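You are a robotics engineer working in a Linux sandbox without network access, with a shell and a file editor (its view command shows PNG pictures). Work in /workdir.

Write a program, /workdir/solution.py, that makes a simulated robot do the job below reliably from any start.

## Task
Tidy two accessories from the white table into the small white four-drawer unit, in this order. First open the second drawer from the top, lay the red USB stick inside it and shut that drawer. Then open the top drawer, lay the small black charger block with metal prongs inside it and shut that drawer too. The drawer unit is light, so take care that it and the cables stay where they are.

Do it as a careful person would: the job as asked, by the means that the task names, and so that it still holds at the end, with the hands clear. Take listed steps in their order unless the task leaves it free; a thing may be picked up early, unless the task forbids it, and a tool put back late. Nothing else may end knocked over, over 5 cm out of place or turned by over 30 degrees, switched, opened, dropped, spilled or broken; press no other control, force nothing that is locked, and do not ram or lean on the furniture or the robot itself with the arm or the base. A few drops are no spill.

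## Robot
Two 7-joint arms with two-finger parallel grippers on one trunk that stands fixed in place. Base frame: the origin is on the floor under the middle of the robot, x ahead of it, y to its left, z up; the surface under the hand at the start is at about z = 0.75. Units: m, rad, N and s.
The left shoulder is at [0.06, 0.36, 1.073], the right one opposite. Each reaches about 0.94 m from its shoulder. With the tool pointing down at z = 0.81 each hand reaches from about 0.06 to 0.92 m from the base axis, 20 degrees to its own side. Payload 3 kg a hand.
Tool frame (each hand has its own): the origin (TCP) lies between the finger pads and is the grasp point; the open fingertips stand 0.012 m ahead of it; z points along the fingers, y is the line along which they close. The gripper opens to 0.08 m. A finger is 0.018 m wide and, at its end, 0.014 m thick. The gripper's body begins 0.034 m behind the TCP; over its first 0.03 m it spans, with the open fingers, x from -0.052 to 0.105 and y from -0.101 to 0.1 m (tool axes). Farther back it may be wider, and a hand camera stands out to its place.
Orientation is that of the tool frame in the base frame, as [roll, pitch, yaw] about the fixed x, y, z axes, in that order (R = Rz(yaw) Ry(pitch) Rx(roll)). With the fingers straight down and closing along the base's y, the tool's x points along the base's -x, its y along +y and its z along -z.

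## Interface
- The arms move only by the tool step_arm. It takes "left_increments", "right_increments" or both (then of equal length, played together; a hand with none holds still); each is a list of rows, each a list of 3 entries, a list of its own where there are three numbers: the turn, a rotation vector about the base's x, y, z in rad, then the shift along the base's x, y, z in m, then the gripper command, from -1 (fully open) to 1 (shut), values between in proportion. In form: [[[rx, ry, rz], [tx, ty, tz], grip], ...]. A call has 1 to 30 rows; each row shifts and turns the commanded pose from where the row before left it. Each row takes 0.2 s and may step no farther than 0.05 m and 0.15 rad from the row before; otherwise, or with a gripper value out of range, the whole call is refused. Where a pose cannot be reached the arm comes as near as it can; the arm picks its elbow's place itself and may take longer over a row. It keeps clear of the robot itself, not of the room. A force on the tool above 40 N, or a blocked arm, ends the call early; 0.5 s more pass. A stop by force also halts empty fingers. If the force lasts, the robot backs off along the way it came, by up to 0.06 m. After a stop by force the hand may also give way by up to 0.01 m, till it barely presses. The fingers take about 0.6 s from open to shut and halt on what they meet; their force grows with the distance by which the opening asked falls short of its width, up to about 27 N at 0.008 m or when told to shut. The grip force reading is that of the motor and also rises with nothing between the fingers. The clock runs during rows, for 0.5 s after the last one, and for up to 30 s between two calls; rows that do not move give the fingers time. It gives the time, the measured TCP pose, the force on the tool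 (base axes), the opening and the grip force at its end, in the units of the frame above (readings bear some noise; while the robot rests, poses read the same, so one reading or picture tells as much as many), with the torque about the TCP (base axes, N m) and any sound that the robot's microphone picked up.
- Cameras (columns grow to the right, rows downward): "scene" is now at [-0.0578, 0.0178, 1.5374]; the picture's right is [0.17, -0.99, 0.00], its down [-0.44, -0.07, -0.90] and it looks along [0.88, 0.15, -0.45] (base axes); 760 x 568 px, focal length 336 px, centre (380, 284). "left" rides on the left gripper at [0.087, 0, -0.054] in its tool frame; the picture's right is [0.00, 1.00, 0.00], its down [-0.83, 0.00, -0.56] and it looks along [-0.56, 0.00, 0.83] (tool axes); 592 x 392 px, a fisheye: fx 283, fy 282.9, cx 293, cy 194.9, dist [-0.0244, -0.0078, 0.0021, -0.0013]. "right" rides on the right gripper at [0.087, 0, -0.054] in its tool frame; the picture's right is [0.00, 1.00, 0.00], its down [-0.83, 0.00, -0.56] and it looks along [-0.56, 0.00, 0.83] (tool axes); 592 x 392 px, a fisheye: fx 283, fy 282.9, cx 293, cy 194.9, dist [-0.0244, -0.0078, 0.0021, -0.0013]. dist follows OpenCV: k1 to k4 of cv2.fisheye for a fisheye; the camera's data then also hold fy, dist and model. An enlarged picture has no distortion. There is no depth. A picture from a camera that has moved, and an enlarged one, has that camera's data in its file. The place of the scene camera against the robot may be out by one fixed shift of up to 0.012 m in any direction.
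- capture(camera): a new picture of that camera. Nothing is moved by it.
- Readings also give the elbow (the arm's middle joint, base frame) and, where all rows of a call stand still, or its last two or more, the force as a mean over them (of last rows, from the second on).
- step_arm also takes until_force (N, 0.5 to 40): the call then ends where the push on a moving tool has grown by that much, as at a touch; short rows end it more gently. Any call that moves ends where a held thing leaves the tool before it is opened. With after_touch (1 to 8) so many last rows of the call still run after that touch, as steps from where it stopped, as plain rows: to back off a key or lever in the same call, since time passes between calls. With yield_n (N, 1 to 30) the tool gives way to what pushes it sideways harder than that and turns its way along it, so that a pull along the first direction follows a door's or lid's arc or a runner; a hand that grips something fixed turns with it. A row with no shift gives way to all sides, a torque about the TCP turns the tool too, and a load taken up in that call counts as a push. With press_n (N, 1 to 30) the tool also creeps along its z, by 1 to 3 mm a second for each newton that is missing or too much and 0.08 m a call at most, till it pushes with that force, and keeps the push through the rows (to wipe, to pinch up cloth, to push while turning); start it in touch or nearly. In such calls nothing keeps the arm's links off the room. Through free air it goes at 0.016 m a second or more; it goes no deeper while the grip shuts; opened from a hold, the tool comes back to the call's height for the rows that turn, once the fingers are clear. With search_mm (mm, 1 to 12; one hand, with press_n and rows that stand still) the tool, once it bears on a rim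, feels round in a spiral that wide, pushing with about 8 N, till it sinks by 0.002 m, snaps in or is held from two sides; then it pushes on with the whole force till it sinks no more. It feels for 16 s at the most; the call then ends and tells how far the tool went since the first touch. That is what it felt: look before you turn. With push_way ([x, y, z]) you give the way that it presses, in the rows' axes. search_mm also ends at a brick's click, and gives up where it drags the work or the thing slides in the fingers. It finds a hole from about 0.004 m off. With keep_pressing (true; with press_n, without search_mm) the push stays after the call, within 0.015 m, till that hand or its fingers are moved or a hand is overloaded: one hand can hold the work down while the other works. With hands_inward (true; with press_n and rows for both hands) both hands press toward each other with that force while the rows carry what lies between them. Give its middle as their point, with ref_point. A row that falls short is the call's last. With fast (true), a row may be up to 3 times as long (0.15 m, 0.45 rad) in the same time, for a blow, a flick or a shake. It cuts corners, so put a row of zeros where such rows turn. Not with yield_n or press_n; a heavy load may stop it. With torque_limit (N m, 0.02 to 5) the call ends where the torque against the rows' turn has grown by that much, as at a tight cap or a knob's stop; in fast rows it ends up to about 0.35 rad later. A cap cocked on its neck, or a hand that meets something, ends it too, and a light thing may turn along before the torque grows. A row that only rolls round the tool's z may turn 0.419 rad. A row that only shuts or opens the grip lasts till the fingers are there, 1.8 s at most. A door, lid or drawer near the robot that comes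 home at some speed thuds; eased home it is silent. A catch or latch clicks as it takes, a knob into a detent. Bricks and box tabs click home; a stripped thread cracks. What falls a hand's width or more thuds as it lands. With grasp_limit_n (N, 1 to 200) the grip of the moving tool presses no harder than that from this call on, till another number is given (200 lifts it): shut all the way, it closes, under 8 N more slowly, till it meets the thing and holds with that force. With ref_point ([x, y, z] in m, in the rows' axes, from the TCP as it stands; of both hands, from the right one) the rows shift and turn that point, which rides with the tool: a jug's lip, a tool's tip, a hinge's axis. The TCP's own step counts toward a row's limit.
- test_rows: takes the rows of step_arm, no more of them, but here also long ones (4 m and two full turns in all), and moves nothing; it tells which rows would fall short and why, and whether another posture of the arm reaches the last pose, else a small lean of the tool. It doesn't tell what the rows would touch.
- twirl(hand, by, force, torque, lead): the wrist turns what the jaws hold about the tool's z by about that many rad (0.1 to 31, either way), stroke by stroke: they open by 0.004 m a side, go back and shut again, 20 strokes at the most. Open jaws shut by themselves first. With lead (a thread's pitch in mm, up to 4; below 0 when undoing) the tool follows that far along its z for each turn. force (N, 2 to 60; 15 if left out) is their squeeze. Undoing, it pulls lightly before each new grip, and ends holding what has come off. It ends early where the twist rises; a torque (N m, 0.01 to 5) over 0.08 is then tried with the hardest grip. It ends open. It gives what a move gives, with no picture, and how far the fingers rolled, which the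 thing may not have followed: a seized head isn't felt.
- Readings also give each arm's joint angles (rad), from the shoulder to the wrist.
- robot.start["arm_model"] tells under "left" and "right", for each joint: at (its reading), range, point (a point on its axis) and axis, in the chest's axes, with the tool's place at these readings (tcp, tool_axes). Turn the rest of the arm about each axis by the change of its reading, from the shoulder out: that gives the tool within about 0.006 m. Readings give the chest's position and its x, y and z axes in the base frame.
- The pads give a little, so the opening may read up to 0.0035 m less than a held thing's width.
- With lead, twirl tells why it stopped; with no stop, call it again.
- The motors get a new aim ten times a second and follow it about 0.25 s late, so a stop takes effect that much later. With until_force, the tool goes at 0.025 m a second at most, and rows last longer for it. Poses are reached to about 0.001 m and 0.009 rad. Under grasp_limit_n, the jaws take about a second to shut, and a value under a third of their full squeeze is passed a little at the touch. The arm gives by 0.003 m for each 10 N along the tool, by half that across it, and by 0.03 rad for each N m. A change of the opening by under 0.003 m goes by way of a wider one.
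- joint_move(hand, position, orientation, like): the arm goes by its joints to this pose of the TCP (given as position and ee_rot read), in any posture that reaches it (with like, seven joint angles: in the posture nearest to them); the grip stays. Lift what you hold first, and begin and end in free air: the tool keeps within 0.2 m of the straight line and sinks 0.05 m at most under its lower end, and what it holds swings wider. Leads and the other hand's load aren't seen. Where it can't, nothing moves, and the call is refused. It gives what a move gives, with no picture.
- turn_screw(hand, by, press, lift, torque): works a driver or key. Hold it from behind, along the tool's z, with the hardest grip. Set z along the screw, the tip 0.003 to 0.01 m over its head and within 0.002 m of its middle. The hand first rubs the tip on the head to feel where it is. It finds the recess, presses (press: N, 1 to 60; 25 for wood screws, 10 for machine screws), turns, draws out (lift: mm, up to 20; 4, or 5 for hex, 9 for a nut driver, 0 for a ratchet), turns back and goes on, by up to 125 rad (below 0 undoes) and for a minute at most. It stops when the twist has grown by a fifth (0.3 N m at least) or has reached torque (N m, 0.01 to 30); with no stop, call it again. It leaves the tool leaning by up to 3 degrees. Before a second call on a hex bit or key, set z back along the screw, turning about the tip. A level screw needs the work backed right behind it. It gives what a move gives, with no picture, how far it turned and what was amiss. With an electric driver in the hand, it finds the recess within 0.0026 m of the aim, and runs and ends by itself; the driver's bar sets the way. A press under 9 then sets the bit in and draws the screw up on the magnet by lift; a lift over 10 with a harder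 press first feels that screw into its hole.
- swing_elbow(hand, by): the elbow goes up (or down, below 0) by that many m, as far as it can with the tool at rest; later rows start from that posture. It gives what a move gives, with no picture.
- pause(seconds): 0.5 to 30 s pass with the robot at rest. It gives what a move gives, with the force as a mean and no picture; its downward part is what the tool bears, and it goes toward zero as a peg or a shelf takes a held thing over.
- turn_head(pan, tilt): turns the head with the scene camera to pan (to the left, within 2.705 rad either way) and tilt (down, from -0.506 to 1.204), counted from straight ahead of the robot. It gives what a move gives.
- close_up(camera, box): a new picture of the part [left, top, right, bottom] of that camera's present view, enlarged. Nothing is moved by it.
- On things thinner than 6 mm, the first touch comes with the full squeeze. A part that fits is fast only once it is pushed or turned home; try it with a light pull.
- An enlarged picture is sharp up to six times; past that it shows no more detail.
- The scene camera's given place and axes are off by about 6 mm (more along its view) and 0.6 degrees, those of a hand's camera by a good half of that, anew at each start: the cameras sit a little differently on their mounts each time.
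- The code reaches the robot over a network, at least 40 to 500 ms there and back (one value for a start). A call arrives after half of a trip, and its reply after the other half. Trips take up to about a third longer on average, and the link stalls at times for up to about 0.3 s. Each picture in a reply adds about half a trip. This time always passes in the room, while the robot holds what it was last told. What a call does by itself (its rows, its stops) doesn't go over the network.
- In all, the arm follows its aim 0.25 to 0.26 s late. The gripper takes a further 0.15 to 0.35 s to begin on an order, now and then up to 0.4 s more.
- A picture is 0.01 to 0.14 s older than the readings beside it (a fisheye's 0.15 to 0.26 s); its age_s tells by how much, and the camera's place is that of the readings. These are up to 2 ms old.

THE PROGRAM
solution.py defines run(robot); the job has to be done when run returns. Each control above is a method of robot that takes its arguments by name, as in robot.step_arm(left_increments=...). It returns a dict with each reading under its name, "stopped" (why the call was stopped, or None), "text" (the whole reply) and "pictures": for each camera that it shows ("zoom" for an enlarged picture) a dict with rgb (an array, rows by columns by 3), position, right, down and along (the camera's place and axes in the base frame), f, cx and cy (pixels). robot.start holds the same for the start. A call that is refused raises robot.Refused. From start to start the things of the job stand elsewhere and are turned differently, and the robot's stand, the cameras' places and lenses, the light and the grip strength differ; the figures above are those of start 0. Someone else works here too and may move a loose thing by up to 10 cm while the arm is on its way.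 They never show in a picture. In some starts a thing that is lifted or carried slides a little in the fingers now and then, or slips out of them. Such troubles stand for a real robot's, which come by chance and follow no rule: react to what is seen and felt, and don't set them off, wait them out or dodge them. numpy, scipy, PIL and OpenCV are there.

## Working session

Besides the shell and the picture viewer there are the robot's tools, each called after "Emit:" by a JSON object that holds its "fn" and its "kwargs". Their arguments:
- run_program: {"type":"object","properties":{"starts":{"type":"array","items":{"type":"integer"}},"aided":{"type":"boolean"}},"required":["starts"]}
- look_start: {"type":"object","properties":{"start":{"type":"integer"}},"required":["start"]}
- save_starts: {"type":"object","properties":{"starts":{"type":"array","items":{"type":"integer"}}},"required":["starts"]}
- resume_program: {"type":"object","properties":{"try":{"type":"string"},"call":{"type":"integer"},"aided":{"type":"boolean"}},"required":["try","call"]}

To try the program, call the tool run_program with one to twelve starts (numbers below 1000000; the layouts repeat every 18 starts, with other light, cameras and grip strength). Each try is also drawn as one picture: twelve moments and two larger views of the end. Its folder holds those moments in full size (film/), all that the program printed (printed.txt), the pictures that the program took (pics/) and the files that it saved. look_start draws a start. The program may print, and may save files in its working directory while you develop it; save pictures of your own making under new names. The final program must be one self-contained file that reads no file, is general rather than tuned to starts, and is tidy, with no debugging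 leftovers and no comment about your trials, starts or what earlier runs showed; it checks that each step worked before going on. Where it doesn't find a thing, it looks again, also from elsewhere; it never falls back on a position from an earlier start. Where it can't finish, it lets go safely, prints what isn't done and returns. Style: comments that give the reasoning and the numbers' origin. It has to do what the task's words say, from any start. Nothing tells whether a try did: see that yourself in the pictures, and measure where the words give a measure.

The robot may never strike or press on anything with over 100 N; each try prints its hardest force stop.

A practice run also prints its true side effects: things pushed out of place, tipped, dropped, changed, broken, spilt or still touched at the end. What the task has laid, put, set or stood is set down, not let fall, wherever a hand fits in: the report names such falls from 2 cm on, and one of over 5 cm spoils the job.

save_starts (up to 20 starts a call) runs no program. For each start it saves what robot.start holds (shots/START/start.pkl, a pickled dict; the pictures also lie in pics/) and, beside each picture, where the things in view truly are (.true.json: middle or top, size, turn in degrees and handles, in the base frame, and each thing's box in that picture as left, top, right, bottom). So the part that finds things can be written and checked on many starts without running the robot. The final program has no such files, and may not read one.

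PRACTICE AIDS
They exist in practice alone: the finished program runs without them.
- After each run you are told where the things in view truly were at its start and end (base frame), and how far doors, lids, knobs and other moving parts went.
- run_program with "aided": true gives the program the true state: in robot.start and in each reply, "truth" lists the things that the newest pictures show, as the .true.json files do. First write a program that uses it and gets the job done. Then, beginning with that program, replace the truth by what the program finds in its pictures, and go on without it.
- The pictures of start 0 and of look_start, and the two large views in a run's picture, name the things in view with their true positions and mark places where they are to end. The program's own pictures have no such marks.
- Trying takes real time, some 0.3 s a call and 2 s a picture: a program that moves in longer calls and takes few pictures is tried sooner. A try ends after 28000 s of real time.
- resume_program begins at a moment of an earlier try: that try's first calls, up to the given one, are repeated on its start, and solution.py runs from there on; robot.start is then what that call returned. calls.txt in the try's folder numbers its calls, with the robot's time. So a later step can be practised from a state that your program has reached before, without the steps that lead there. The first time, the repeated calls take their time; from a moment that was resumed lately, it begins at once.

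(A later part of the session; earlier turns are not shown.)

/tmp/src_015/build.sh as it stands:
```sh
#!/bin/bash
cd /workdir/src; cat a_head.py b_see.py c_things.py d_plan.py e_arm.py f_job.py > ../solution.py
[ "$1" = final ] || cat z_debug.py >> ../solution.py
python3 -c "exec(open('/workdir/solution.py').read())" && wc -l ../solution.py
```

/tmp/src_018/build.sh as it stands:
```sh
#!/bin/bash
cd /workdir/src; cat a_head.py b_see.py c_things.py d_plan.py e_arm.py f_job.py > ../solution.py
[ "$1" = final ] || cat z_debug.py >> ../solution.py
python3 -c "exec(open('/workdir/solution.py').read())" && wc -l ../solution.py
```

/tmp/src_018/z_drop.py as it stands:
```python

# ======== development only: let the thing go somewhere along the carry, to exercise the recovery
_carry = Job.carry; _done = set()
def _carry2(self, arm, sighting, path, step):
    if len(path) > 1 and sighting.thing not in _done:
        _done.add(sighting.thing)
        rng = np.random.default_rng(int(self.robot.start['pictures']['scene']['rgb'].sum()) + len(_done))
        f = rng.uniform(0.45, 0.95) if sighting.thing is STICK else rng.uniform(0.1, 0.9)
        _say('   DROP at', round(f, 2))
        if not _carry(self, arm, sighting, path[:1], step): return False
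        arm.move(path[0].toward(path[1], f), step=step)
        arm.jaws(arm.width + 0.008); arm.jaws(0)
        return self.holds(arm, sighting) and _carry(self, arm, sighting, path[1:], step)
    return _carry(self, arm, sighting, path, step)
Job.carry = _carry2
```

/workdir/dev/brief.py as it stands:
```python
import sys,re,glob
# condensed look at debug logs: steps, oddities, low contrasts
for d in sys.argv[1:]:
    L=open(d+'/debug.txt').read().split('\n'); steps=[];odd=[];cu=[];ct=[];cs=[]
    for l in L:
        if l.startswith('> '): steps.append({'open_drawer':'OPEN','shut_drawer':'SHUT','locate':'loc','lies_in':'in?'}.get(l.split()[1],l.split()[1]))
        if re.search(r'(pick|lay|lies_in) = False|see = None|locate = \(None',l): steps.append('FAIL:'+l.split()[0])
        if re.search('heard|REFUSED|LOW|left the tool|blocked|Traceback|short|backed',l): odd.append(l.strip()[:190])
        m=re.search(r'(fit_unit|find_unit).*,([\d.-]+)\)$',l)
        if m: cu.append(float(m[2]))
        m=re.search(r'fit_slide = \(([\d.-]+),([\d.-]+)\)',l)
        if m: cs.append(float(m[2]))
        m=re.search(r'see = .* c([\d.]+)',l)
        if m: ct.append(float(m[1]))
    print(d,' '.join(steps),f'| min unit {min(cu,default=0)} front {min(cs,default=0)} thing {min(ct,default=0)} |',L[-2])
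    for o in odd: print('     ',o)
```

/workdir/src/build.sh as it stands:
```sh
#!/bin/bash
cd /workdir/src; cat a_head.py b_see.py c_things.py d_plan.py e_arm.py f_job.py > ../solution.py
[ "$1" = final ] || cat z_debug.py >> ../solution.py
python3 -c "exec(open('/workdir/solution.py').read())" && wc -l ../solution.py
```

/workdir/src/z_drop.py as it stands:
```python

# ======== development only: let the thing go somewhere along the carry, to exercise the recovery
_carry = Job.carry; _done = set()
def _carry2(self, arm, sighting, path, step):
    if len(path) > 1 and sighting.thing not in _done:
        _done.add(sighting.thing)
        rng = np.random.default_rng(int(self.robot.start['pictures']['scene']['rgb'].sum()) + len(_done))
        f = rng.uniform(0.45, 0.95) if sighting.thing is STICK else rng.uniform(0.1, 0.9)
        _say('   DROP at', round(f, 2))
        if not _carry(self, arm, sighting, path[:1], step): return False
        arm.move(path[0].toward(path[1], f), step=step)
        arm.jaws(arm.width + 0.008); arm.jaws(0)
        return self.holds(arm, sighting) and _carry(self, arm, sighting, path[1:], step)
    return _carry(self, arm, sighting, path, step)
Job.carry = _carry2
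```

Emit:
{"fn": "run_program", "kwargs": {"starts": [21,0,14], "aided": true}}

```text
start 21: the program ran to its end; ended at 235 s after 92 calls; force stops 0; side effects: none; picture: runs/019_start21/film.png
truly, at the start (base frame, m): second mini drawer middle [0.982, -0.006, 0.874], slid to 0.0 (shut 0.0, open 0.15); usb stick middle [0.898, -0.354, 0.754], turned 55.0 degrees; top mini drawer middle [0.982, -0.006, 0.927], slid to 0.0 (shut 0.0, open 0.15); plug charger middle [0.8, 0.12, 0.762], turned -90.0 degrees; beige cable usb-a plug middle [0.603, -0.262, 0.754], turned 132.0 degrees; beige cable middle [0.694, -0.334, 0.753]; beige cable usb-c plug middle [0.677, -0.247, 0.753], turned -104.0 degrees; thick white cable usb-a plug middle [0.719, -0.331, 0.754], turned -88.0 degrees; thick white cable usb-c plug middle [0.697, -0.22, 0.753], turned -42.0 degrees; thick white cable middle [0.754, -0.316, 0.754]; ivory cable usb-a plug middle [0.739, -0.252, 0.754], turned -106.0 degrees; ivory cable middle [0.652, -0.152, 0.752]; grey cable middle [0.589, -0.121, 0.753]
truly, at the end (base frame, m): second mini drawer middle [0.981, -0.007, 0.874], slid to 0.0 (shut 0.0, open 0.15); usb stick middle [0.898, -0.354, 0.754], turned 55.0 degrees; top mini drawer middle [0.843, -0.006, 0.927], slid to 0.1378 (shut 0.0, open 0.15); plug charger middle [0.8, 0.12, 0.762], turned -90.0 degrees; drawer top [0.839, -0.006, 0.917], turned -90.0 degrees; beige cable middle [0.694, -0.334, 0.753]; thick white cable usb-a plug middle [0.719, -0.331, 0.754], turned -88.0 degrees; thick white cable middle [0.754, -0.316, 0.754]; ivory cable usb-a plug middle [0.739, -0.252, 0.754], turned -106.0 degrees; beige cable usb-c plug middle [0.677,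 -0.247, 0.753], turned -104.0 degrees; beige cable usb-a plug middle [0.603, -0.262, 0.754], turned 132.0 degrees; thick white cable usb-c plug middle [0.697, -0.22, 0.753], turned -42.0 degrees; ivory cable middle [0.652, -0.152, 0.752]; grey cable middle [0.589, -0.121, 0.753]
truly, parts that move: second mini drawer slides from 0 (shut) to 150 (open) mm: 0 at the start, 0 to 0 on the way, 0 at the end; top mini drawer slides from 0 (shut) to 150 (open) mm: 0 at the start, 0 to 138.5 on the way, 137.8 at the end; third mini drawer slides from 0 (shut) to 150 (open) mm: 0 at the start, 0 to 0 on the way, 0 at the end; bottom mini drawer slides from 0 (shut) to 150 (open) mm: 0 at the start, 0 to 0 on the way, 0 at the end; station power switch turns from -12 (shut) to 12 (open) degrees: -12 at the start, -12 to -12 on the way, -12 at the end

start 0: the program ran to its end; ended at 225 s after 88 calls; force stops 0; side effects: none; picture: runs/019_start0/film.png
truly, at the start (base frame, m): second mini drawer middle [0.982, -0.056, 0.874], slid to 0.0 (shut 0.0, open 0.15); usb stick middle [0.901, -0.208, 0.754], turned 137.0 degrees; top mini drawer middle [0.982, -0.056, 0.927], slid to 0.0 (shut 0.0, open 0.15); plug charger middle [0.8, 0.07, 0.762], turned -90.0 degrees; thin white cable usb-c plug middle [0.577, 0.008, 0.753], turned 4.0 degrees; grey cable middle [0.589, -0.171, 0.753]; grey cable usb-a plug middle [0.616, -0.029, 0.754], turned -88.0 degrees; beige cable usb-a plug middle [0.603, -0.312, 0.754], turned 132.0 degrees; thin white cable middle [0.61, -0.043, 0.752]; ivory cable middle [0.652, -0.202, 0.752]; beige cable usb-c plug middle [0.677, -0.297, 0.753], turned -104.0 degrees; ivory cable usb-c plug middle [0.681,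 -0.051, 0.753], turned 27.0 degrees; thick white cable usb-c plug middle [0.697, -0.27, 0.753], turned -42.0 degrees
truly, at the end (base frame, m): second mini drawer middle [0.98, -0.056, 0.874], slid to 0.0 (shut 0.0, open 0.15); usb stick middle [0.901, -0.208, 0.754], turned 137.0 degrees; drawer top [0.975, -0.056, 0.865], turned -90.0 degrees; top mini drawer middle [0.842, -0.055, 0.927], slid to 0.1378 (shut 0.0, open 0.15); plug charger middle [0.8, 0.07, 0.762], turned -90.0 degrees; drawer top [0.838, -0.055, 0.917], turned -90.0 degrees; thick white cable usb-a plug middle [0.719, -0.381, 0.754], turned -88.0 degrees; beige cable middle [0.694, -0.384, 0.753]; thick white cable middle [0.754, -0.366, 0.754]; ivory cable usb-a plug middle [0.739, -0.302, 0.754], turned -106.0 degrees; beige cable usb-c plug middle [0.677, -0.297, 0.753], turned -104.0 degrees; thick white cable usb-c plug middle [0.697, -0.27, 0.753], turned -42.0 degrees; beige cable usb-a plug middle [0.603, -0.312, 0.754], turned 132.0 degrees; ivory cable middle [0.652, -0.202, 0.752]; grey cable middle [0.589, -0.171, 0.753]; grey cable usb-c plug middle [0.727, -0.121, 0.753], turned 131.0 degrees
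truly, parts that move: second mini drawer slides from 0 (shut) to 150 (open) mm: 0 at the start, 0 to 0 on the way, 0 at the end; top mini drawer slides from 0 (shut) to 150 (open) mm: 0 at the start, 0 to 137.8 on the way, 137.8 at the end; third mini drawer slides from 0 (shut) to 150 (open) mm: 0 at the start, 0 to 0 on the way, 0 at the end; bottom mini drawer slides from 0 (shut) to 150 (open) mm: 0 at the start, 0 to 0 on the way, 0 at the end; station power switch turns from -12 (shut) to 12 (open) degrees: -12 at the start, -12 to -12 on the way, -12 at the end

start 14: the program ran to its end; ended at 201 s after 83 calls; force stops 0; side effects: none; picture: runs/019_start14/film.png
truly, at the start (base frame, m): second mini drawer middle [0.932, 0.144, 0.874], slid to 0.0 (shut 0.0, open 0.15); usb stick middle [0.95, -0.213, 0.754], turned 118.0 degrees; top mini drawer middle [0.932, 0.144, 0.927], slid to 0.0 (shut 0.0, open 0.15); plug charger middle [0.75, 0.27, 0.762], turned -90.0 degrees; beige cable middle [0.644, -0.184, 0.753]; thick white cable usb-a plug middle [0.669, -0.181, 0.754], turned -88.0 degrees; thick white cable middle [0.704, -0.166, 0.754]; beige cable usb-c plug middle [0.627, -0.097, 0.753], turned -104.0 degrees; ivory cable usb-a plug middle [0.689, -0.102, 0.754], turned -106.0 degrees; beige cable usb-a plug middle [0.553, -0.112, 0.754], turned 132.0 degrees; thick white cable usb-c plug middle [0.647, -0.07, 0.753], turned -42.0 degrees; thin white cable usb-c plug middle [0.527, 0.208, 0.753], turned 4.0 degrees; grey cable usb-a plug middle [0.566, 0.171, 0.754], turned -88.0 degrees; ivory cable middle [0.602, -0.002, 0.752]; thin white cable middle [0.56, 0.157, 0.752]; ivory cable usb-c plug middle [0.631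, 0.149, 0.753], turned 27.0 degrees
truly, at the end (base frame, m): second mini drawer middle [0.929, 0.143, 0.874], slid to 0.0 (shut 0.0, open 0.15); usb stick middle [0.95, -0.213, 0.754], turned 118.0 degrees; top mini drawer middle [0.792, 0.143, 0.927], slid to 0.1377 (shut 0.0, open 0.15); plug charger middle [0.75, 0.27, 0.762], turned -90.0 degrees; drawer top [0.788, 0.143, 0.917], turned -90.0 degrees; mini drawer unit middle [0.948, 0.143, 0.864], turned -90.0 degrees; thick white cable usb-a plug middle [0.669, -0.181, 0.754], turned -88.0 degrees; beige cable middle [0.644, -0.184, 0.753]; thin white cable usb-a plug middle [0.711, 0.175, 0.754], turned 177.0 degrees; thick white cable middle [0.704, -0.166, 0.754]; ivory cable usb-c plug middle [0.631, 0.149, 0.753], turned 27.0 degrees; grey cable usb-a plug middle [0.566, 0.171, 0.754], turned -88.0 degrees; thin white cable usb-c plug middle [0.527, 0.208, 0.753], turned 4.0 degrees; third mini drawer middle [0.929, 0.143, 0.822], slid to 0.0001 (shut 0.0, open 0.15); thin white cable middle [0.56, 0.157, 0.752]; ivory cable usb-a plug middle [0.689, -0.102, 0.754], turned -106.0 degrees
truly, parts that move: second mini drawer slides from 0 (shut) to 150 (open) mm: 0 at the start, 0 to 0 on the way, 0 at the end; top mini drawer slides from 0 (shut) to 150 (open) mm: 0 at the start, 0 to 137.7 on the way, 137.7 at the end; third mini drawer slides from 0 (shut) to 150 (open) mm: 0 at the start, 0 to 0.1 on the way, 0.1 at the end; bottom mini drawer slides from 0 (shut) to 150 (open) mm: 0 at the start, 0 to 0.3 on the way, 0.3 at the end; station power switch turns from -12 (shut) to 12 (open) degrees: -12 at the start, -12 to -12 on the way, -12 at the end
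```

```bash
cd /workdir; for d in runs/019_*; do tail -2 $d/debug.txt; done; python3 dev/brief.py runs/019_* | cut -c1-300
```

```text
Q l1:0.0/-0.0 r2:0.0/-0.0 r6:0.3/0.0 r8:0.0/-0.0 l12:0.3/0.1 l14:0.0/0.0 r15:0.4/0.1 r16:0.5/0.0 r18:0.5/0.0 r19:0.4/0.0 r20:0.4/0.0 r21:0.4/0.0 r22:0.5/0.0 r23:0.5/0.0 r24:0.5/0.0 r25:0.5/0.1 l27:0.4/0.2 l29:0.3/0.3 l31:0.5/0.0 r33:0.5/0.0 r34:0.0/-0.0 l35:0.1/0.3 l36:0.3/0.0 l37:0.8/-0.3 l38:0.3/-0.3 l39:0.0/-0.0 l43:0.1/0.3 l44:0.4/0.0 l45:0.9/-0.4 l46:0.3/-0.4 l47:0.0/-0.0 l55:0.1/0.3 l56:0.3/0.0 l57:0.8/-0.4 l58:0.3/-0.4 l59:0.0/-0.0 l60:0.2/0.1 l61:-0.3/0.5 l62:0.7/-0.4 l63:0.3/-0.3 l64:0.0/-0.0 r65:-0.1/-0.1 r66:-0.3/0.2 r67:0.1/-0.3 r68:-0.0/0.2 r69:0.1/0.0 r70:0.3/-0.2 r71:0.1/-0.1 l72:0.1/0.2 l73:0.3/0.0 l74:0.5/-0.2 l75:0.2/-0.2 r76:-0.1/-0.1 r77:-0.4/0.2 r78:0.3/-0.5 r79:0.2/-0.1 r80:-0.1/0.3 r81:0.7/-0.5 r82:0.4/-0.4 r83:0.0/-0.0 l84:0.4/-0.0 l85:0.1/0.3 l86:0.8/-0.4 l87:0.3/-0.4 l88:0.0/-0.0
calls 88 low 0.937 elbow y 0.38 real 288
Q l1:0.0/-0.0 r2:0.0/-0.0 l6:0.2/0.1 l8:0.0/-0.0 l12:0.1/0.0 l14:0.0/-0.0 l15:0.5/0.1 l16:0.4/0.0 l18:0.4/0.0 l19:0.4/-0.0 l20:0.3/-0.0 l21:0.3/-0.0 l22:0.4/0.0 l23:0.4/0.0 l24:0.4/0.0 l25:0.4/0.0 l27:0.5/0.1 l28:0.0/-0.0 l29:0.2/0.1 l31:0.0/0.3 l33:0.3/0.0 l35:-0.2/0.2 l36:0.2/-0.1 l37:1.0/-0.7 l38:0.5/-0.6 l39:0.0/-0.0 l43:-0.2/0.2 l44:0.2/-0.1 l45:1.0/-0.7 l46:0.5/-0.6 l47:0.0/-0.0 l55:-0.2/0.2 l56:0.3/-0.1 l57:1.0/-0.6 l58:0.5/-0.6 l59:0.0/-0.0 r60:0.1/0.0 r61:-0.1/0.2 r62:0.3/-0.2 r63:0.3/0.1 r64:0.2/0.3 r65:0.5/-0.1 r66:0.1/-0.1 l67:-0.1/0.2 l68:0.1/-0.0 l69:0.3/-0.2 l70:0.1/-0.1 r71:0.1/-0.0 r72:-0.3/0.4 r73:0.6/-0.5 r74:0.4/0.0 r75:0.1/0.4 r76:0.8/-0.3 r77:0.3/-0.3 r78:0.0/-0.0 l79:0.1/-0.0 l80:-0.3/0.4 l81:0.9/-0.6 l82:0.5/-0.5 l83:0.0/-0.0
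calls 83 low 0.96 elbow y 0.4 real 267
Q l1:0.0/-0.0 r2:-0.0/0.0 r6:0.4/0.1 r8:-0.0/0.0 l12:0.2/0.1 l14:0.0/-0.0 r15:0.4/0.1 r16:0.5/0.1 r18:0.5/0.1 r19:0.5/0.1 r20:0.4/0.1 r21:0.4/0.1 r22:0.6/0.1 r23:0.6/0.1 r24:0.6/0.1 r25:0.6/0.1 l27:0.3/0.2 l29:0.2/0.3 l31:0.5/0.0 r33:0.5/0.0 r34:0.0/-0.0 l35:0.0/0.3 l36:0.3/0.0 l37:0.8/-0.4 l38:0.3/-0.4 l39:0.0/-0.0 l43:0.0/0.3 l44:0.3/-0.0 l45:0.8/-0.4 l46:0.3/-0.4 l47:-0.0/0.0 l55:0.0/0.3 l56:0.3/-0.0 l57:0.8/-0.4 l58:0.3/-0.4 l59:0.0/-0.0 l60:0.1/0.0 l61:-0.3/0.3 l62:0.4/-0.3 l63:0.2/0.1 l64:-0.5/0.6 l65:-0.4/0.4 l66:-0.0/0.0 l67:0.4/-0.1 l68:-0.0/0.0 r69:-0.1/-0.0 r70:-0.2/0.1 r71:0.0/-0.2 r72:0.1/0.0 r73:-0.0/0.2 r74:0.3/-0.1 r75:0.1/-0.1 l76:0.0/0.2 l77:0.2/0.0 l78:0.4/-0.2 l79:0.1/-0.1 r80:-0.1/-0.1 r81:-0.4/0.2 r82:0.3/-0.4 r83:0.2/0.0 r84:-0.1/0.3 r85:0.7/-0.4 r86:0.3/-0.3 r87:0.0/-0.0 l88:0.3/-0.0 l89:-0.0/0.3 l90:0.7/-0.4 l91:0.3/-0.4 l92:0.0/-0.0
calls 92 low 0.922 elbow y 0.4 real 298
runs/019_start0 loc OPEN in? FAIL:lies_in loc | min unit 0.548 front 1.702 thing 0.67 | calls 88 low 0.937 elbow y 0.38 real 288
      [33] r [ 658.7  -98.5 1073.1] w79.3 F[0.4, -0.4, -0.2] [] t74.8  right hand out of reach, approached as far as the arm can: row 5 (row 5: the arm would meet the other arm; short by 0.006 m a
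runs/019_start14 loc OPEN in? FAIL:lies_in loc | min unit 0.815 front 2.14 thing 0.67 | calls 83 low 0.96 elbow y 0.4 real 267
runs/019_start21 loc OPEN in? FAIL:lies_in loc | min unit 0.491 front 1.485 thing 0.7 | calls 92 low 0.922 elbow y 0.4 real 298
```

View /workdir/runs/019_start0/film.png

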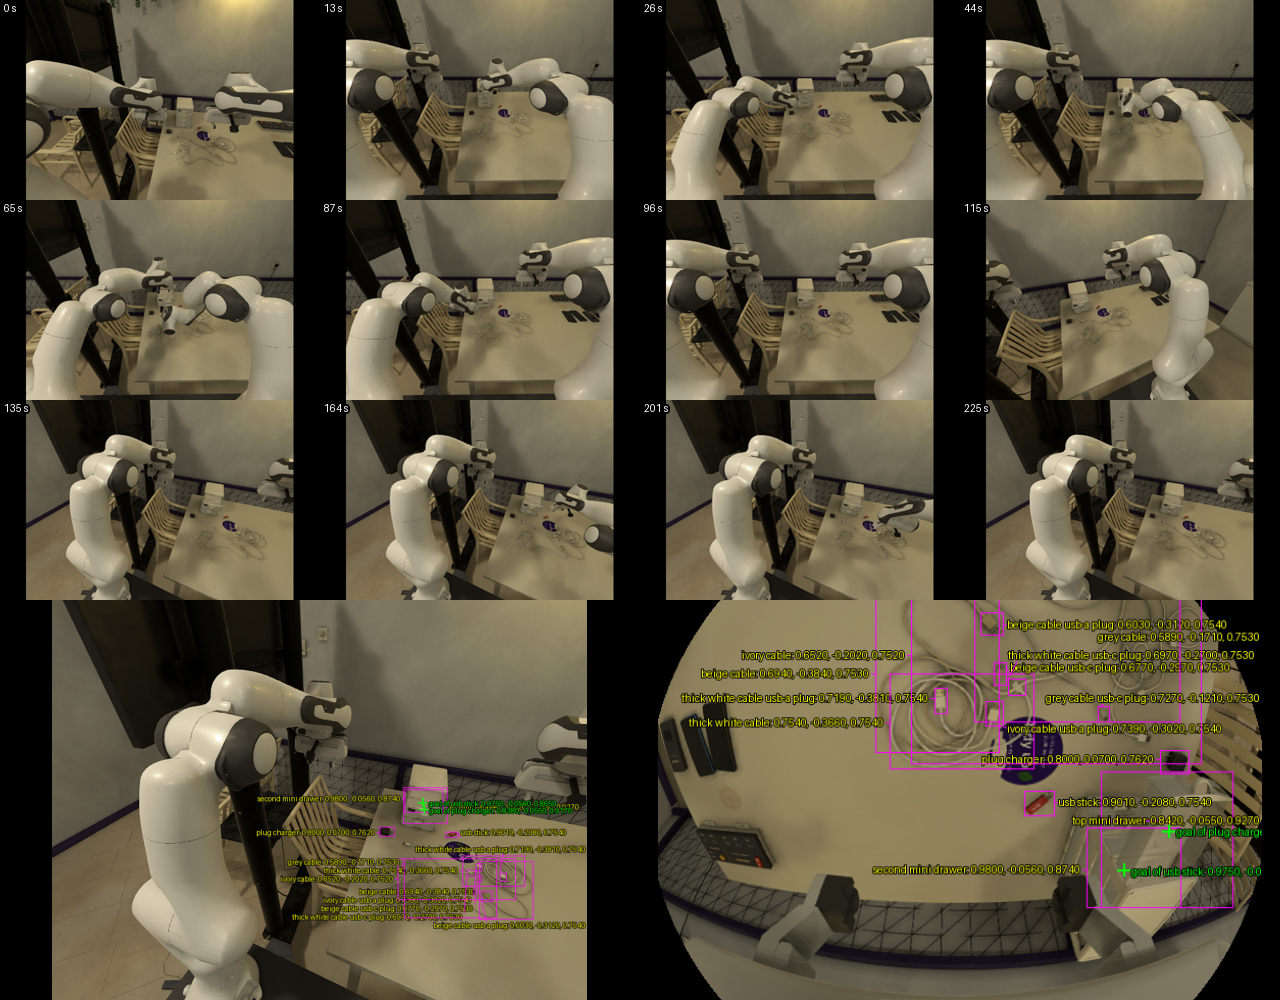

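```bash
cd /workdir; src/build.sh; cat src/z_drop.py >> solution.py
```

```text
1338 ../solution.py
```

Emit:
{"fn": "run_program", "kwargs": {"starts": [23,12,14,21,3,0,9,2], "aided": true}}

```text
start 23: the program ran to its end; ended at 316 s after 136 calls; force stops 0; side effects: none; picture: runs/020_start23/film.png
truly, at the start (base frame, m): second mini drawer middle [0.932, 0.043, 0.874], slid to 0.0 (shut 0.0, open 0.15); usb stick middle [0.906, -0.356, 0.754], turned 7.0 degrees; top mini drawer middle [0.932, 0.043, 0.927], slid to 0.0 (shut 0.0, open 0.15); plug charger middle [0.75, 0.17, 0.762], turned -90.0 degrees; thin white cable usb-c plug middle [0.527, 0.108, 0.753], turned 4.0 degrees; grey cable usb-a plug middle [0.566, 0.071, 0.754], turned -89.0 degrees; thin white cable middle [0.56, 0.057, 0.752]; ivory cable usb-c plug middle [0.631, 0.049, 0.753], turned 27.0 degrees; thin white cable usb-a plug middle [0.711, 0.075, 0.754], turned 177.0 degrees; beige cable usb-a plug middle [0.553, -0.212, 0.754], turned 132.0 degrees; beige cable usb-c plug middle [0.627, -0.197, 0.753], turned -104.0 degrees; ivory cable middle [0.601, -0.103, 0.752]; thick white cable usb-c plug middle [0.647, -0.17, 0.753], turned -42.0 degrees; grey cable usb-c plug middle [0.677, -0.021, 0.753], turned 131.0 degrees; grey cable middle [0.539, -0.071, 0.753]; beige cable middle [0.644, -0.284, 0.753]
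truly, at the end (base frame, m): second mini drawer middle [0.932, 0.043, 0.874], slid to 0.0 (shut 0.0, open 0.15); usb stick middle [0.895, 0.029, 0.869], turned -150.0 degrees; top mini drawer middle [0.932, 0.043, 0.927], slid to -0.0 (shut 0.0, open 0.15); plug charger middle [0.917, 0.07, 0.929], turned -33.0 degrees; thick white cable usb-a plug middle [0.669, -0.281, 0.754], turned -88.0 degrees; thick white cable middle [0.704, -0.266, 0.754]; beige cable middle [0.644, -0.284, 0.753]; ivory cable usb-a plug middle [0.689, -0.202, 0.754], turned -106.0 degrees; beige cable usb-c plug middle [0.627, -0.197, 0.753], turned -104.0 degrees; thick white cable usb-c plug middle [0.647, -0.17, 0.753], turned -42.0 degrees; beige cable usb-a plug middle [0.553, -0.212, 0.754], turned 132.0 degrees; mini drawer unit middle [0.951, 0.043, 0.864], turned -90.0 degrees
truly, parts that move: second mini drawer slides from 0 (shut) to 150 (open) mm: 0 at the start, 0 to 139.3 on the way, 0 at the end; top mini drawer slides from 0 (shut) to 150 (open) mm: 0 at the start, 0 to 140.6 on the way, -0 at the end; third mini drawer slides from 0 (shut) to 150 (open) mm: 0 at the start, 0 to 0 on the way, 0 at the end; bottom mini drawer slides from 0 (shut) to 150 (open) mm: 0 at the start, 0 to 0.1 on the way, 0.1 at the end; station power switch turns from -12 (shut) to 12 (open) degrees: -12 at the start, -12 to -12 on the way, -12 at the end
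The USB stick is in the second drawer, the charger in the top one, and both are shut.

start 12: the program ran to its end; ended at 427 s after 162 calls; force stops 0; side effects: none; picture: runs/020_start12/film.png
truly, at the start (base frame, m): second mini drawer middle [0.982, 0.093, 0.874], slid to 0.0 (shut 0.0, open 0.15); usb stick middle [0.891, -0.248, 0.754], turned -121.0 degrees; top mini drawer middle [0.982, 0.093, 0.927], slid to 0.0 (shut 0.0, open 0.15); plug charger middle [0.8, 0.22, 0.762], turned -90.0 degrees; thin white cable usb-c plug middle [0.577, 0.158, 0.753], turned 4.0 degrees; grey cable usb-a plug middle [0.616, 0.121, 0.754], turned -89.0 degrees; thin white cable middle [0.61, 0.107, 0.752]; ivory cable usb-c plug middle [0.681, 0.099, 0.753], turned 27.0 degrees; thin white cable usb-a plug middle [0.761, 0.125, 0.754], turned 177.0 degrees; beige cable usb-a plug middle [0.603, -0.162, 0.754], turned 132.0 degrees; beige cable usb-c plug middle [0.677, -0.147, 0.753], turned -104.0 degrees; thick white cable usb-c plug middle [0.697, -0.12, 0.753], turned -42.0 degrees; beige cable middle [0.694, -0.234, 0.753]; ivory cable middle [0.651, -0.053, 0.752]; thick white cable usb-a plug middle [0.719, -0.231, 0.754], turned -88.0 degrees; grey cable middle [0.589, -0.021, 0.753]
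truly, at the end (base frame, m): second mini drawer middle [0.979, 0.094, 0.874], slid to 0.0 (shut 0.0, open 0.15); usb stick middle [0.93, 0.083, 0.869], turned -159.0 degrees; top mini drawer middle [0.979, 0.094, 0.927], slid to 0.0003 (shut 0.0, open 0.15); plug charger middle [0.961, 0.109, 0.929], turned -20.0 degrees; beige cable middle [0.694, -0.234, 0.753]; thick white cable usb-a plug middle [0.719, -0.231, 0.754], turned -88.0 degrees; thick white cable middle [0.754, -0.216, 0.754]; ivory cable usb-a plug middle [0.739, -0.152, 0.754], turned -106.0 degrees; beige cable usb-c plug middle [0.677, -0.147, 0.753], turned -104.0 degrees; beige cable usb-a plug middle [0.603, -0.162, 0.754], turned 132.0 degrees; thin white cable usb-c plug middle [0.577, 0.158, 0.753], turned 4.0 degrees; thin white cable usb-a plug middle [0.761, 0.125, 0.754], turned 177.0 degrees; thick white cable usb-c plug middle [0.697, -0.12, 0.753], turned -42.0 degrees; grey cable usb-a plug middle [0.616, 0.121, 0.754], turned -89.0 degrees; ivory cable usb-c plug middle [0.681, 0.099, 0.753], turned 27.0 degrees; mini drawer unit middle [0.998, 0.094, 0.864], turned -91.0 degrees
truly, parts that move: second mini drawer slides from 0 (shut) to 150 (open) mm: 0 at the start, 0 to 138 on the way, 0 at the end; top mini drawer slides from 0 (shut) to 150 (open) mm: 0 at the start, 0 to 138 on the way, 0.3 at the end; third mini drawer slides from 0 (shut) to 150 (open) mm: 0 at the start, 0 to 0.1 on the way, 0 at the end; bottom mini drawer slides from 0 (shut) to 150 (open) mm: 0 at the start, 0 to 0.3 on the way, 0.3 at the end; station power switch turns from -12 (shut) to 12 (open) degrees: -12 at the start, -12 to -12 on the way, -12 at the end
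The USB stick is in the second drawer, the charger in the top one, and both are shut.

start 14: the program ran to its end; ended at 674 s after 245 calls; force stops 0; side effects: none; picture: runs/020_start14/film.png
truly, at the start (base frame, m): second mini drawer middle [0.932, 0.144, 0.874], slid to 0.0 (shut 0.0, open 0.15); usb stick middle [0.95, -0.213, 0.754], turned 118.0 degrees; top mini drawer middle [0.932, 0.144, 0.927], slid to 0.0 (shut 0.0, open 0.15); plug charger middle [0.75, 0.27, 0.762], turned -90.0 degrees; beige cable middle [0.644, -0.184, 0.753]; thick white cable usb-a plug middle [0.669, -0.181, 0.754], turned -88.0 degrees; thick white cable middle [0.704, -0.166, 0.754]; beige cable usb-c plug middle [0.627, -0.097, 0.753], turned -104.0 degrees; ivory cable usb-a plug middle [0.689, -0.102, 0.754], turned -106.0 degrees; beige cable usb-a plug middle [0.553, -0.112, 0.754], turned 132.0 degrees; thick white cable usb-c plug middle [0.647, -0.07, 0.753], turned -42.0 degrees; thin white cable usb-c plug middle [0.527, 0.208, 0.753], turned 4.0 degrees; grey cable usb-a plug middle [0.566, 0.171, 0.754], turned -88.0 degrees; ivory cable middle [0.602, -0.002, 0.752]; thin white cable middle [0.56, 0.157, 0.752]; ivory cable usb-c plug middle [0.631, 0.149, 0.753], turned 27.0 degrees
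truly, at the end (base frame, m): second mini drawer middle [0.929, 0.142, 0.874], slid to 0.0 (shut 0.0, open 0.15); drawer top [0.925, 0.142, 0.865], turned -90.0 degrees; top mini drawer middle [0.929, 0.142, 0.927], slid to -0.0 (shut 0.0, open 0.15); plug charger middle [0.899, 0.135, 0.935], turned 163.0 degrees; drawer top [0.925, 0.142, 0.917], turned -90.0 degrees; mini drawer unit middle [0.948, 0.142, 0.864], turned -90.0 degrees; thick white cable usb-a plug middle [0.669, -0.181, 0.754], turned -88.0 degrees; beige cable middle [0.644, -0.184, 0.753]; thin white cable usb-a plug middle [0.711, 0.175, 0.754], turned 177.0 degrees; thick white cable middle [0.704, -0.166, 0.754]; ivory cable usb-c plug middle [0.631, 0.149, 0.753], turned 27.0 degrees; grey cable usb-a plug middle [0.566, 0.171, 0.754], turned -88.0 degrees; thin white cable usb-c plug middle [0.527, 0.208, 0.753], turned 4.0 degrees; third mini drawer middle [0.929, 0.142, 0.822], slid to 0.0 (shut 0.0, open 0.15); thin white cable middle [0.56, 0.157, 0.752]; ivory cable usb-a plug middle [0.689, -0.102, 0.754], turned -106.0 degrees
truly, parts that move: second mini drawer slides from 0 (shut) to 150 (open) mm: 0 at the start, 0 to 138.3 on the way, 0 at the end; top mini drawer slides from 0 (shut) to 150 (open) mm: 0 at the start, 0 to 138.7 on the way, -0 at the end; third mini drawer slides from 0 (shut) to 150 (open) mm: 0 at the start, 0 to 0 on the way, 0 at the end; bottom mini drawer slides from 0 (shut) to 150 (open) mm: 0 at the start, 0 to 0.1 on the way, 0 at the end; station power switch turns from -12 (shut) to 12 (open) degrees: -12 at the start, -12 to -12 on the way, -12 at the end
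The USB stick is in the second drawer, the charger in the top one, and both are shut.

start 21: the program ran to its end; ended at 656 s after 242 calls; force stops 0; side effects: none; picture: runs/020_start21/film.png
truly, at the start (base frame, m): second mini drawer middle [0.982, -0.006, 0.874], slid to 0.0 (shut 0.0, open 0.15); usb stick middle [0.898, -0.354, 0.754], turned 55.0 degrees; top mini drawer middle [0.982, -0.006, 0.927], slid to 0.0 (shut 0.0, open 0.15); plug charger middle [0.8, 0.12, 0.762], turned -90.0 degrees; beige cable usb-a plug middle [0.603, -0.262, 0.754], turned 132.0 degrees; beige cable middle [0.694, -0.334, 0.753]; beige cable usb-c plug middle [0.677, -0.247, 0.753], turned -104.0 degrees; thick white cable usb-a plug middle [0.719, -0.331, 0.754], turned -88.0 degrees; thick white cable usb-c plug middle [0.697, -0.22, 0.753], turned -42.0 degrees; thick white cable middle [0.754, -0.316, 0.754]; ivory cable usb-a plug middle [0.739, -0.252, 0.754], turned -106.0 degrees; ivory cable middle [0.652, -0.152, 0.752]; grey cable middle [0.589, -0.121, 0.753]
truly, at the end (base frame, m): second mini drawer middle [0.981, -0.008, 0.874], slid to 0.0 (shut 0.0, open 0.15); top mini drawer middle [0.98, -0.008, 0.927], slid to 0.0006 (shut 0.0, open 0.15); plug charger middle [0.944, -0.018, 0.935], turned -175.0 degrees; beige cable middle [0.694, -0.334, 0.753]; thick white cable usb-a plug middle [0.719, -0.331, 0.754], turned -88.0 degrees; thick white cable middle [0.754, -0.316, 0.754]; ivory cable usb-a plug middle [0.739, -0.252, 0.754], turned -106.0 degrees; beige cable usb-c plug middle [0.677, -0.247, 0.753], turned -104.0 degrees; beige cable usb-a plug middle [0.603, -0.262, 0.754], turned 132.0 degrees; thick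 white cable usb-c plug middle [0.697, -0.22, 0.753], turned -42.0 degrees; ivory cable middle [0.652, -0.152, 0.752]; grey cable middle [0.589, -0.121, 0.753]
truly, parts that move: second mini drawer slides from 0 (shut) to 150 (open) mm: 0 at the start, 0 to 137.9 on the way, 0 at the end; top mini drawer slides from 0 (shut) to 150 (open) mm: 0 at the start, 0 to 140.5 on the way, 0.6 at the end; third mini drawer slides from 0 (shut) to 150 (open) mm: 0 at the start, 0 to 0 on the way, 0 at the end; bottom mini drawer slides from 0 (shut) to 150 (open) mm: 0 at the start, 0 to 0 on the way, 0 at the end
The USB stick is in the second drawer, the charger in the top one, and both are shut.

start 3: the program ran to its end; ended at 481 s after 196 calls; force stops 0; side effects: none; picture: runs/020_start3/film.png
truly, at the start (base frame, m): second mini drawer middle [0.982, -0.006, 0.874], slid to 0.0 (shut 0.0, open 0.15); usb stick middle [0.898, -0.354, 0.754], turned 55.0 degrees; top mini drawer middle [0.982, -0.006, 0.927], slid to 0.0 (shut 0.0, open 0.15); plug charger middle [0.8, 0.12, 0.762], turned -90.0 degrees; thin white cable usb-c plug middle [0.577, 0.058, 0.753], turned 4.0 degrees; grey cable usb-a plug middle [0.616, 0.021, 0.754], turned -88.0 degrees; thin white cable middle [0.61, 0.007, 0.752]; ivory cable usb-c plug middle [0.681, -0.001, 0.753], turned 27.0 degrees; thin white cable usb-a plug middle [0.761, 0.025, 0.754], turned 177.0 degrees; beige cable usb-a plug middle [0.603, -0.262, 0.754], turned 132.0 degrees; beige cable usb-c plug middle [0.677, -0.247, 0.753], turned -104.0 degrees; beige cable middle [0.694, -0.334, 0.753]; grey cable usb-c plug middle [0.727, -0.071, 0.753], turned 131.0 degrees; thick white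 cable usb-c plug middle [0.697, -0.22, 0.753], turned -42.0 degrees
truly, at the end (base frame, m): second mini drawer middle [0.983, 0.005, 0.874], slid to 0.0 (shut 0.0, open 0.15); usb stick middle [0.953, -0.028, 0.869], turned 20.0 degrees; top mini drawer middle [0.983, 0.005, 0.927], slid to -0.0 (shut 0.0, open 0.15); plug charger middle [0.941, 0.007, 0.929], turned -163.0 degrees; drawer top [0.979, 0.006, 0.917], turned -99.0 degrees; beige cable middle [0.694, -0.334, 0.753]; thick white cable usb-a plug middle [0.719, -0.331, 0.754], turned -88.0 degrees; thick white cable middle [0.754, -0.316, 0.754]; ivory cable usb-a plug middle [0.739, -0.252, 0.754], turned -106.0 degrees; beige cable usb-c plug middle [0.677, -0.247, 0.753], turned -104.0 degrees; beige cable usb-a plug middle [0.603, -0.262, 0.754], turned 132.0 degrees; thick white cable usb-c plug middle [0.697, -0.22, 0.753], turned -42.0 degrees; ivory cable middle [0.652, -0.152, 0.752]; grey cable middle [0.589, -0.121, 0.753]
truly, parts that move: second mini drawer slides from 0 (shut) to 150 (open) mm: 0 at the start, 0 to 139.8 on the way, 0 at the end; top mini drawer slides from 0 (shut) to 150 (open) mm: 0 at the start, 0 to 139 on the way, -0 at the end; third mini drawer slides from 0 (shut) to 150 (open) mm: 0 at the start, 0 to 0 on the way, 0 at the end; bottom mini drawer slides from 0 (shut) to 150 (open) mm: 0 at the start, 0 to 0.2 on the way, 0.1 at the end
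Trying to lay the charger in the top drawer: the drawer unit can no longer be made out.
The USB stick is in the second drawer, the charger in the top one, and both are shut.

start 0: the program ran to its end; ended at 535 s after 200 calls; force stops 0; side effects: charger was dropped, not set down; plug charger was let fall 7 cm into its place; picture: runs/020_start0/film.png
truly, at the start (base frame, m): second mini drawer middle [0.982, -0.056, 0.874], slid to 0.0 (shut 0.0, open 0.15); usb stick middle [0.901, -0.208, 0.754], turned 137.0 degrees; top mini drawer middle [0.982, -0.056, 0.927], slid to 0.0 (shut 0.0, open 0.15); plug charger middle [0.8, 0.07, 0.762], turned -90.0 degrees; thin white cable usb-c plug middle [0.577, 0.008, 0.753], turned 4.0 degrees; grey cable middle [0.589, -0.171, 0.753]; grey cable usb-a plug middle [0.616, -0.029, 0.754], turned -88.0 degrees; beige cable usb-a plug middle [0.603, -0.312, 0.754], turned 132.0 degrees; thin white cable middle [0.61, -0.043, 0.752]; ivory cable middle [0.652, -0.202, 0.752]; beige cable usb-c plug middle [0.677, -0.297, 0.753], turned -104.0 degrees; ivory cable usb-c plug middle [0.681, -0.051, 0.753], turned 27.0 degrees; thick white cable usb-c plug middle [0.697, -0.27, 0.753], turned -42.0 degrees
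truly, at the end (base frame, m): second mini drawer middle [0.981, -0.057, 0.874], slid to 0.0 (shut 0.0, open 0.15); top mini drawer middle [0.843, -0.056, 0.927], slid to 0.138 (shut 0.0, open 0.15); plug charger middle [0.825, -0.038, 0.929], turned -28.0 degrees; drawer top [0.838, -0.056, 0.917], turned -90.0 degrees; thick white cable usb-a plug middle [0.719, -0.381, 0.754], turned -88.0 degrees; beige cable middle [0.694, -0.384, 0.753]; thick white cable middle [0.754, -0.366, 0.754]; ivory cable usb-a plug middle [0.739, -0.302, 0.754], turned -106.0 degrees; beige cable usb-c plug middle [0.677, -0.297, 0.753], turned -104.0 degrees; thick white cable usb-c plug middle [0.697, -0.27, 0.753], turned -42.0 degrees; beige cable usb-a plug middle [0.603, -0.312, 0.754], turned 132.0 degrees; ivory cable middle [0.652, -0.202, 0.752]; grey cable middle [0.589, -0.171, 0.753]; grey cable usb-c plug middle [0.727, -0.121, 0.753], turned 131.0 degrees
truly, parts that move: second mini drawer slides from 0 (shut) to 150 (open) mm: 0 at the start, 0 to 140.1 on the way, 0 at the end; top mini drawer slides from 0 (shut) to 150 (open) mm: 0 at the start, 0 to 139 on the way, 138 at the end; third mini drawer slides from 0 (shut) to 150 (open) mm: 0 at the start, 0 to 0 on the way, 0 at the end; bottom mini drawer slides from 0 (shut) to 150 (open) mm: 0 at the start, 0 to 0.1 on the way, 0.1 at the end
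Trying to shut the top drawer: the drawer unit can no longer be made out.
Trying to shut the top drawer: the drawer unit can no longer be made out.
Trying to shut the top drawer: the drawer unit can no longer be made out.
Not done: shut the top drawer; see that the second drawer has stayed shut.

start 9: the program ran to its end; ended at 347 s after 149 calls; force stops 0; side effects: none; picture: runs/020_start9/film.png
truly, at the start (base frame, m): second mini drawer middle [0.982, -0.007, 0.874], slid to 0.0 (shut 0.0, open 0.15); usb stick middle [0.91, -0.168, 0.754], turned -131.0 degrees; top mini drawer middle [0.982, -0.007, 0.927], slid to 0.0 (shut 0.0, open 0.15); plug charger middle [0.8, 0.12, 0.762], turned -90.0 degrees; thin white cable usb-c plug middle [0.577, 0.058, 0.753], turned 4.0 degrees; beige cable usb-a plug middle [0.603, -0.262, 0.754], turned 132.0 degrees; beige cable usb-c plug middle [0.677, -0.247, 0.753], turned -104.0 degrees; ivory cable middle [0.651, -0.153, 0.752]; thick white cable usb-c plug middle [0.697, -0.22, 0.753], turned -42.0 degrees; grey cable usb-a plug middle [0.616, 0.021, 0.754], turned -89.0 degrees; grey cable middle [0.589, -0.121, 0.753]; ivory cable usb-a plug middle [0.739, -0.252, 0.754], turned -106.0 degrees; thin white cable middle [0.61, 0.007, 0.752]; beige cable middle [0.694, -0.334, 0.753]; thick white cable usb-a plug middle [0.719, -0.331, 0.754], turned -88.0 degrees; ivory cable usb-c plug middle [0.681, -0.001, 0.753], turned 27.0 degrees
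truly, at the end (base frame, m): second mini drawer middle [0.979, -0.007, 0.874], slid to 0.0 (shut 0.0, open 0.15); usb stick middle [0.943, -0.016, 0.869], turned 6.0 degrees; top mini drawer middle [0.979, -0.007, 0.927], slid to -0.0 (shut 0.0, open 0.15); plug charger middle [0.949, 0.009, 0.935], turned 53.0 degrees; drawer top [0.975, -0.007, 0.917], turned -90.0 degrees; beige cable middle [0.694, -0.334, 0.753]; thick white cable usb-a plug middle [0.719, -0.331, 0.754], turned -88.0 degrees; thick white cable middle [0.754, -0.316, 0.754]; ivory cable usb-a plug middle [0.739, -0.252, 0.754], turned -106.0 degrees; beige cable usb-c plug middle [0.677, -0.247, 0.753], turned -104.0 degrees; beige cable usb-a plug middle [0.603, -0.262, 0.754], turned 132.0 degrees; thick white cable usb-c plug middle [0.697, -0.22, 0.753], turned -42.0 degrees; ivory cable middle [0.651, -0.153, 0.752]; grey cable middle [0.589, -0.121, 0.753]
truly, parts that move: second mini drawer slides from 0 (shut) to 150 (open) mm: 0 at the start, 0 to 137.9 on the way, 0 at the end; top mini drawer slides from 0 (shut) to 150 (open) mm: 0 at the start, 0 to 138.4 on the way, -0 at the end; third mini drawer slides from 0 (shut) to 150 (open) mm: 0 at the start, 0 to 0 on the way, 0 at the end; bottom mini drawer slides from 0 (shut) to 150 (open) mm: 0 at the start, 0 to 0.1 on the way, 0 at the end
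The USB stick is in the second drawer, the charger in the top one, and both are shut.

start 2: the program ran to its end; ended at 367 s after 150 calls; force stops 0; side effects: none; picture: runs/020_start2/film.png
truly, at the start (base frame, m): second mini drawer middle [0.932, 0.043, 0.874], slid to 0.0 (shut 0.0, open 0.15); usb stick middle [0.954, -0.257, 0.754], turned 72.0 degrees; top mini drawer middle [0.932, 0.043, 0.927], slid to 0.0 (shut 0.0, open 0.15); plug charger middle [0.75, 0.17, 0.762], turned -90.0 degrees; beige cable usb-c plug middle [0.627, -0.197, 0.753], turned -104.0 degrees; ivory cable usb-a plug middle [0.689, -0.202, 0.754], turned -106.0 degrees; thick white cable usb-c plug middle [0.647, -0.17, 0.753], turned -42.0 degrees; thick white cable usb-a plug middle [0.669, -0.281, 0.754], turned -88.0 degrees; beige cable middle [0.644, -0.284, 0.753]; thick white cable middle [0.704, -0.266, 0.754]; beige cable usb-a plug middle [0.553, -0.212, 0.754], turned 132.0 degrees; ivory cable middle [0.601, -0.103, 0.752]; grey cable middle [0.539, -0.071, 0.753]; grey cable usb-c plug middle [0.677, -0.021, 0.753], turned 131.0 degrees; thin white cable usb-c plug middle [0.527, 0.108, 0.753], turned 4.0 degrees; grey cable usb-a plug middle [0.566, 0.071, 0.754], turned -89.0 degrees
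truly, at the end (base frame, m): second mini drawer middle [0.929, 0.044, 0.874], slid to 0.0 (shut 0.0, open 0.15); usb stick middle [0.904, 0.033, 0.869], turned 0.0 degrees; top mini drawer middle [0.929, 0.044, 0.927], slid to 0.0002 (shut 0.0, open 0.15); plug charger middle [0.91, 0.061, 0.929], turned -43.0 degrees; drawer top [0.925, 0.044, 0.917], turned -90.0 degrees; thick white cable usb-a plug middle [0.669, -0.281, 0.754], turned -88.0 degrees; thick white cable middle [0.704, -0.266, 0.754]; beige cable middle [0.644, -0.284, 0.753]; ivory cable usb-a plug middle [0.689, -0.202, 0.754], turned -106.0 degrees; beige cable usb-c plug middle [0.627, -0.197, 0.753], turned -104.0 degrees; thick white cable usb-c plug middle [0.647, -0.17, 0.753], turned -42.0 degrees; beige cable usb-a plug middle [0.553, -0.212, 0.754], turned 132.0 degrees; mini drawer unit middle [0.948, 0.044, 0.864], turned -90.0 degrees
truly, parts that move: second mini drawer slides from 0 (shut) to 150 (open) mm: 0 at the start, 0 to 138.1 on the way, 0 at the end; top mini drawer slides from 0 (shut) to 150 (open) mm: 0 at the start, 0 to 138 on the way, 0.2 at the end; third mini drawer slides from 0 (shut) to 150 (open) mm: 0 at the start, 0 to 0 on the way, 0 at the end; bottom mini drawer slides from 0 (shut) to 150 (open) mm: 0 at the start, 0 to 0.2 on the way, 0.2 at the end
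The USB stick is in the second drawer, the charger in the top one, and both are shut.
```

```bash
cd /workdir; python3 dev/brief.py runs/020_* | cut -c1-420
```

```text
runs/020_start0 loc slide loc OPEN loc pick lay FAIL:lay in? FAIL:lies_in loc slide loc OPEN loc pick lay in? SHUT loc OPEN loc pick lay FAIL:lay in? SHUT SHUT SHUT | min unit 0.221 front 0.264 thing 0.56 | calls 200 low 0.849 elbow y 0.36 real 713
      [55] r [ 813.6 -191.5  928.7] w25.5 F[-1.1, -0.2, 0.5] [] t146.9  heard: thud
      [114] r [862.7 -56.1 892. ] w0.0 F[-0.9, 0.3, 0.3] [] t318.5  heard: thud
runs/020_start12 loc OPEN loc pick FAIL:pick loc pick lay FAIL:lay in? FAIL:lies_in loc slide loc OPEN loc pick lay in? SHUT loc OPEN loc pick lay FAIL:lay in? SHUT SHUT | min unit 0.826 front 0.864 thing 0.55 | calls 162 low 0.786 elbow y 0.38 real 562
      [46] r [825.9 -10.1 935.8] w25.1 F[0.4, 0.3, -0.1] [] t108.7  heard: thud
runs/020_start14 loc slide loc OPEN loc pick lay FAIL:lay in? FAIL:lies_in loc SHUT loc slide loc OPEN loc pick lay in? SHUT loc OPEN loc pick lay FAIL:lay in? FAIL:lies_in loc slide loc OPEN loc pick lay in? SHUT SHUT | min unit 0.788 front 1.359 thing 0.39 | calls 245 low 0.791 elbow y 0.41 real 903
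      [55] r [738.7  35.2 932.3] w25.1 F[-0.2, 0.0, -0.2] [] t152.9  heard: thud
      [75] l [810.2 142.3 891.3] w0.0 F[-0.2, 1.1, -1.1] [] t206.0  heard: thud
      [141] l [810.9 141.9 891.7] w0.3 F[-0.5, -1.0, 0.0] [] t401.5  heard: thud
      [178] l [755.6 240.7 996. ] w43.8 F[-0.6, -0.2, -0.4] [] t491.3  heard: thud
      [238] l [808.8 138.7 945.7] w0.0 F[-0.3, 0.6, -0.2] [] t660.8  heard: thud
runs/020_start2 loc slide loc OPEN loc pick lay FAIL:lay in? FAIL:lies_in loc pick lay in? SHUT loc OPEN loc pick lay FAIL:lay in? SHUT SHUT | min unit 0.822 front 0.988 thing 0.51 | calls 150 low 0.811 elbow y 0.36 real 494
      [56] r [792.2 -99.6 931.9] w25.3 F[-0.2, -0.6, 0.0] [] t144.4  heard: thud
      [93] l [810.1  42.6 890.7] w0.0 F[-1.6, -1.1, -0.5] [] t233.5  heard: thud
runs/020_start21 loc OPEN loc pick lay FAIL:lay in? FAIL:lies_in loc slide loc OPEN loc pick lay in? SHUT loc OPEN loc pick lay FAIL:lay in? FAIL:lies_in loc SHUT loc slide FAIL:see loc slide FAIL:see loc OPEN loc pick lay in? SHUT SHUT | min unit 0.51 front 0.829 thing 0.51 | calls 242 low 0.788 elbow y 0.36 real 845
      [42] r [ 829.7 -100.8  940.5] w25.3 F[0.1, 0.1, 0.1] [] t98.2  heard: thud
      [101] r [861.8  -6.  892.8] w0.0 F[-0.4, -0.1, 0.3] [] t265.4  heard: thud
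      [138] l [805.8  93.5 998.6] w43.8 F[-0.8, 0.3, -0.2] [] t359.7  heard: thud
      [235] r [859.5  -6.4 944.8] w0.0 F[-0.1, -0.5, 0.8] [] t641.8  heard: thud
runs/020_start23 loc OPEN loc pick lay FAIL:lay in? FAIL:lies_in loc pick lay in? SHUT loc OPEN loc pick lay FAIL:lay in? SHUT SHUT | min unit 0.845 front 1.453 thing 0.6 | calls 136 low 0.892 elbow y 0.36 real 457
      [42] r [ 810.3 -108.3  923.4] w25.4 F[0.1, -0.4, 0.7] [] t92.8  heard: thud
runs/020_start3 loc OPEN loc pick lay FAIL:lay in? SHUT loc OPEN loc pick lay FAIL:lay in? FAIL:lies_in loc FAIL:see FAIL:see FAIL:see slide loc OPEN loc OPEN loc pick lay in? SHUT SHUT | min unit 0.131 front 0.198 thing 0.45 | calls 196 low 0.863 elbow y 0.36 real 641
      [92] l [805.4  86.2 998.6] w43.5 F[-1.0, -0.2, 0.5] [] t220.1  heard: thud
runs/020_start9 loc slide loc OPEN loc pick lay FAIL:lay in? FAIL:lies_in loc pick lay in? SHUT loc OPEN loc pick lay FAIL:lay in? SHUT SHUT | min unit 0.575 front 0.892 thing 0.59 | calls 149 low 0.85 elbow y 0.36 real 509
      [55] r [ 855.7 -141.3  936.4] w25.5 F[1.3, -0.6, 0.0] [] t133.9  heard: thud
      [142] r [858.5  -4.5 944.8] w0.0 F[-1.0, 0.6, 0.1] [] t335.1  heard: thud
```

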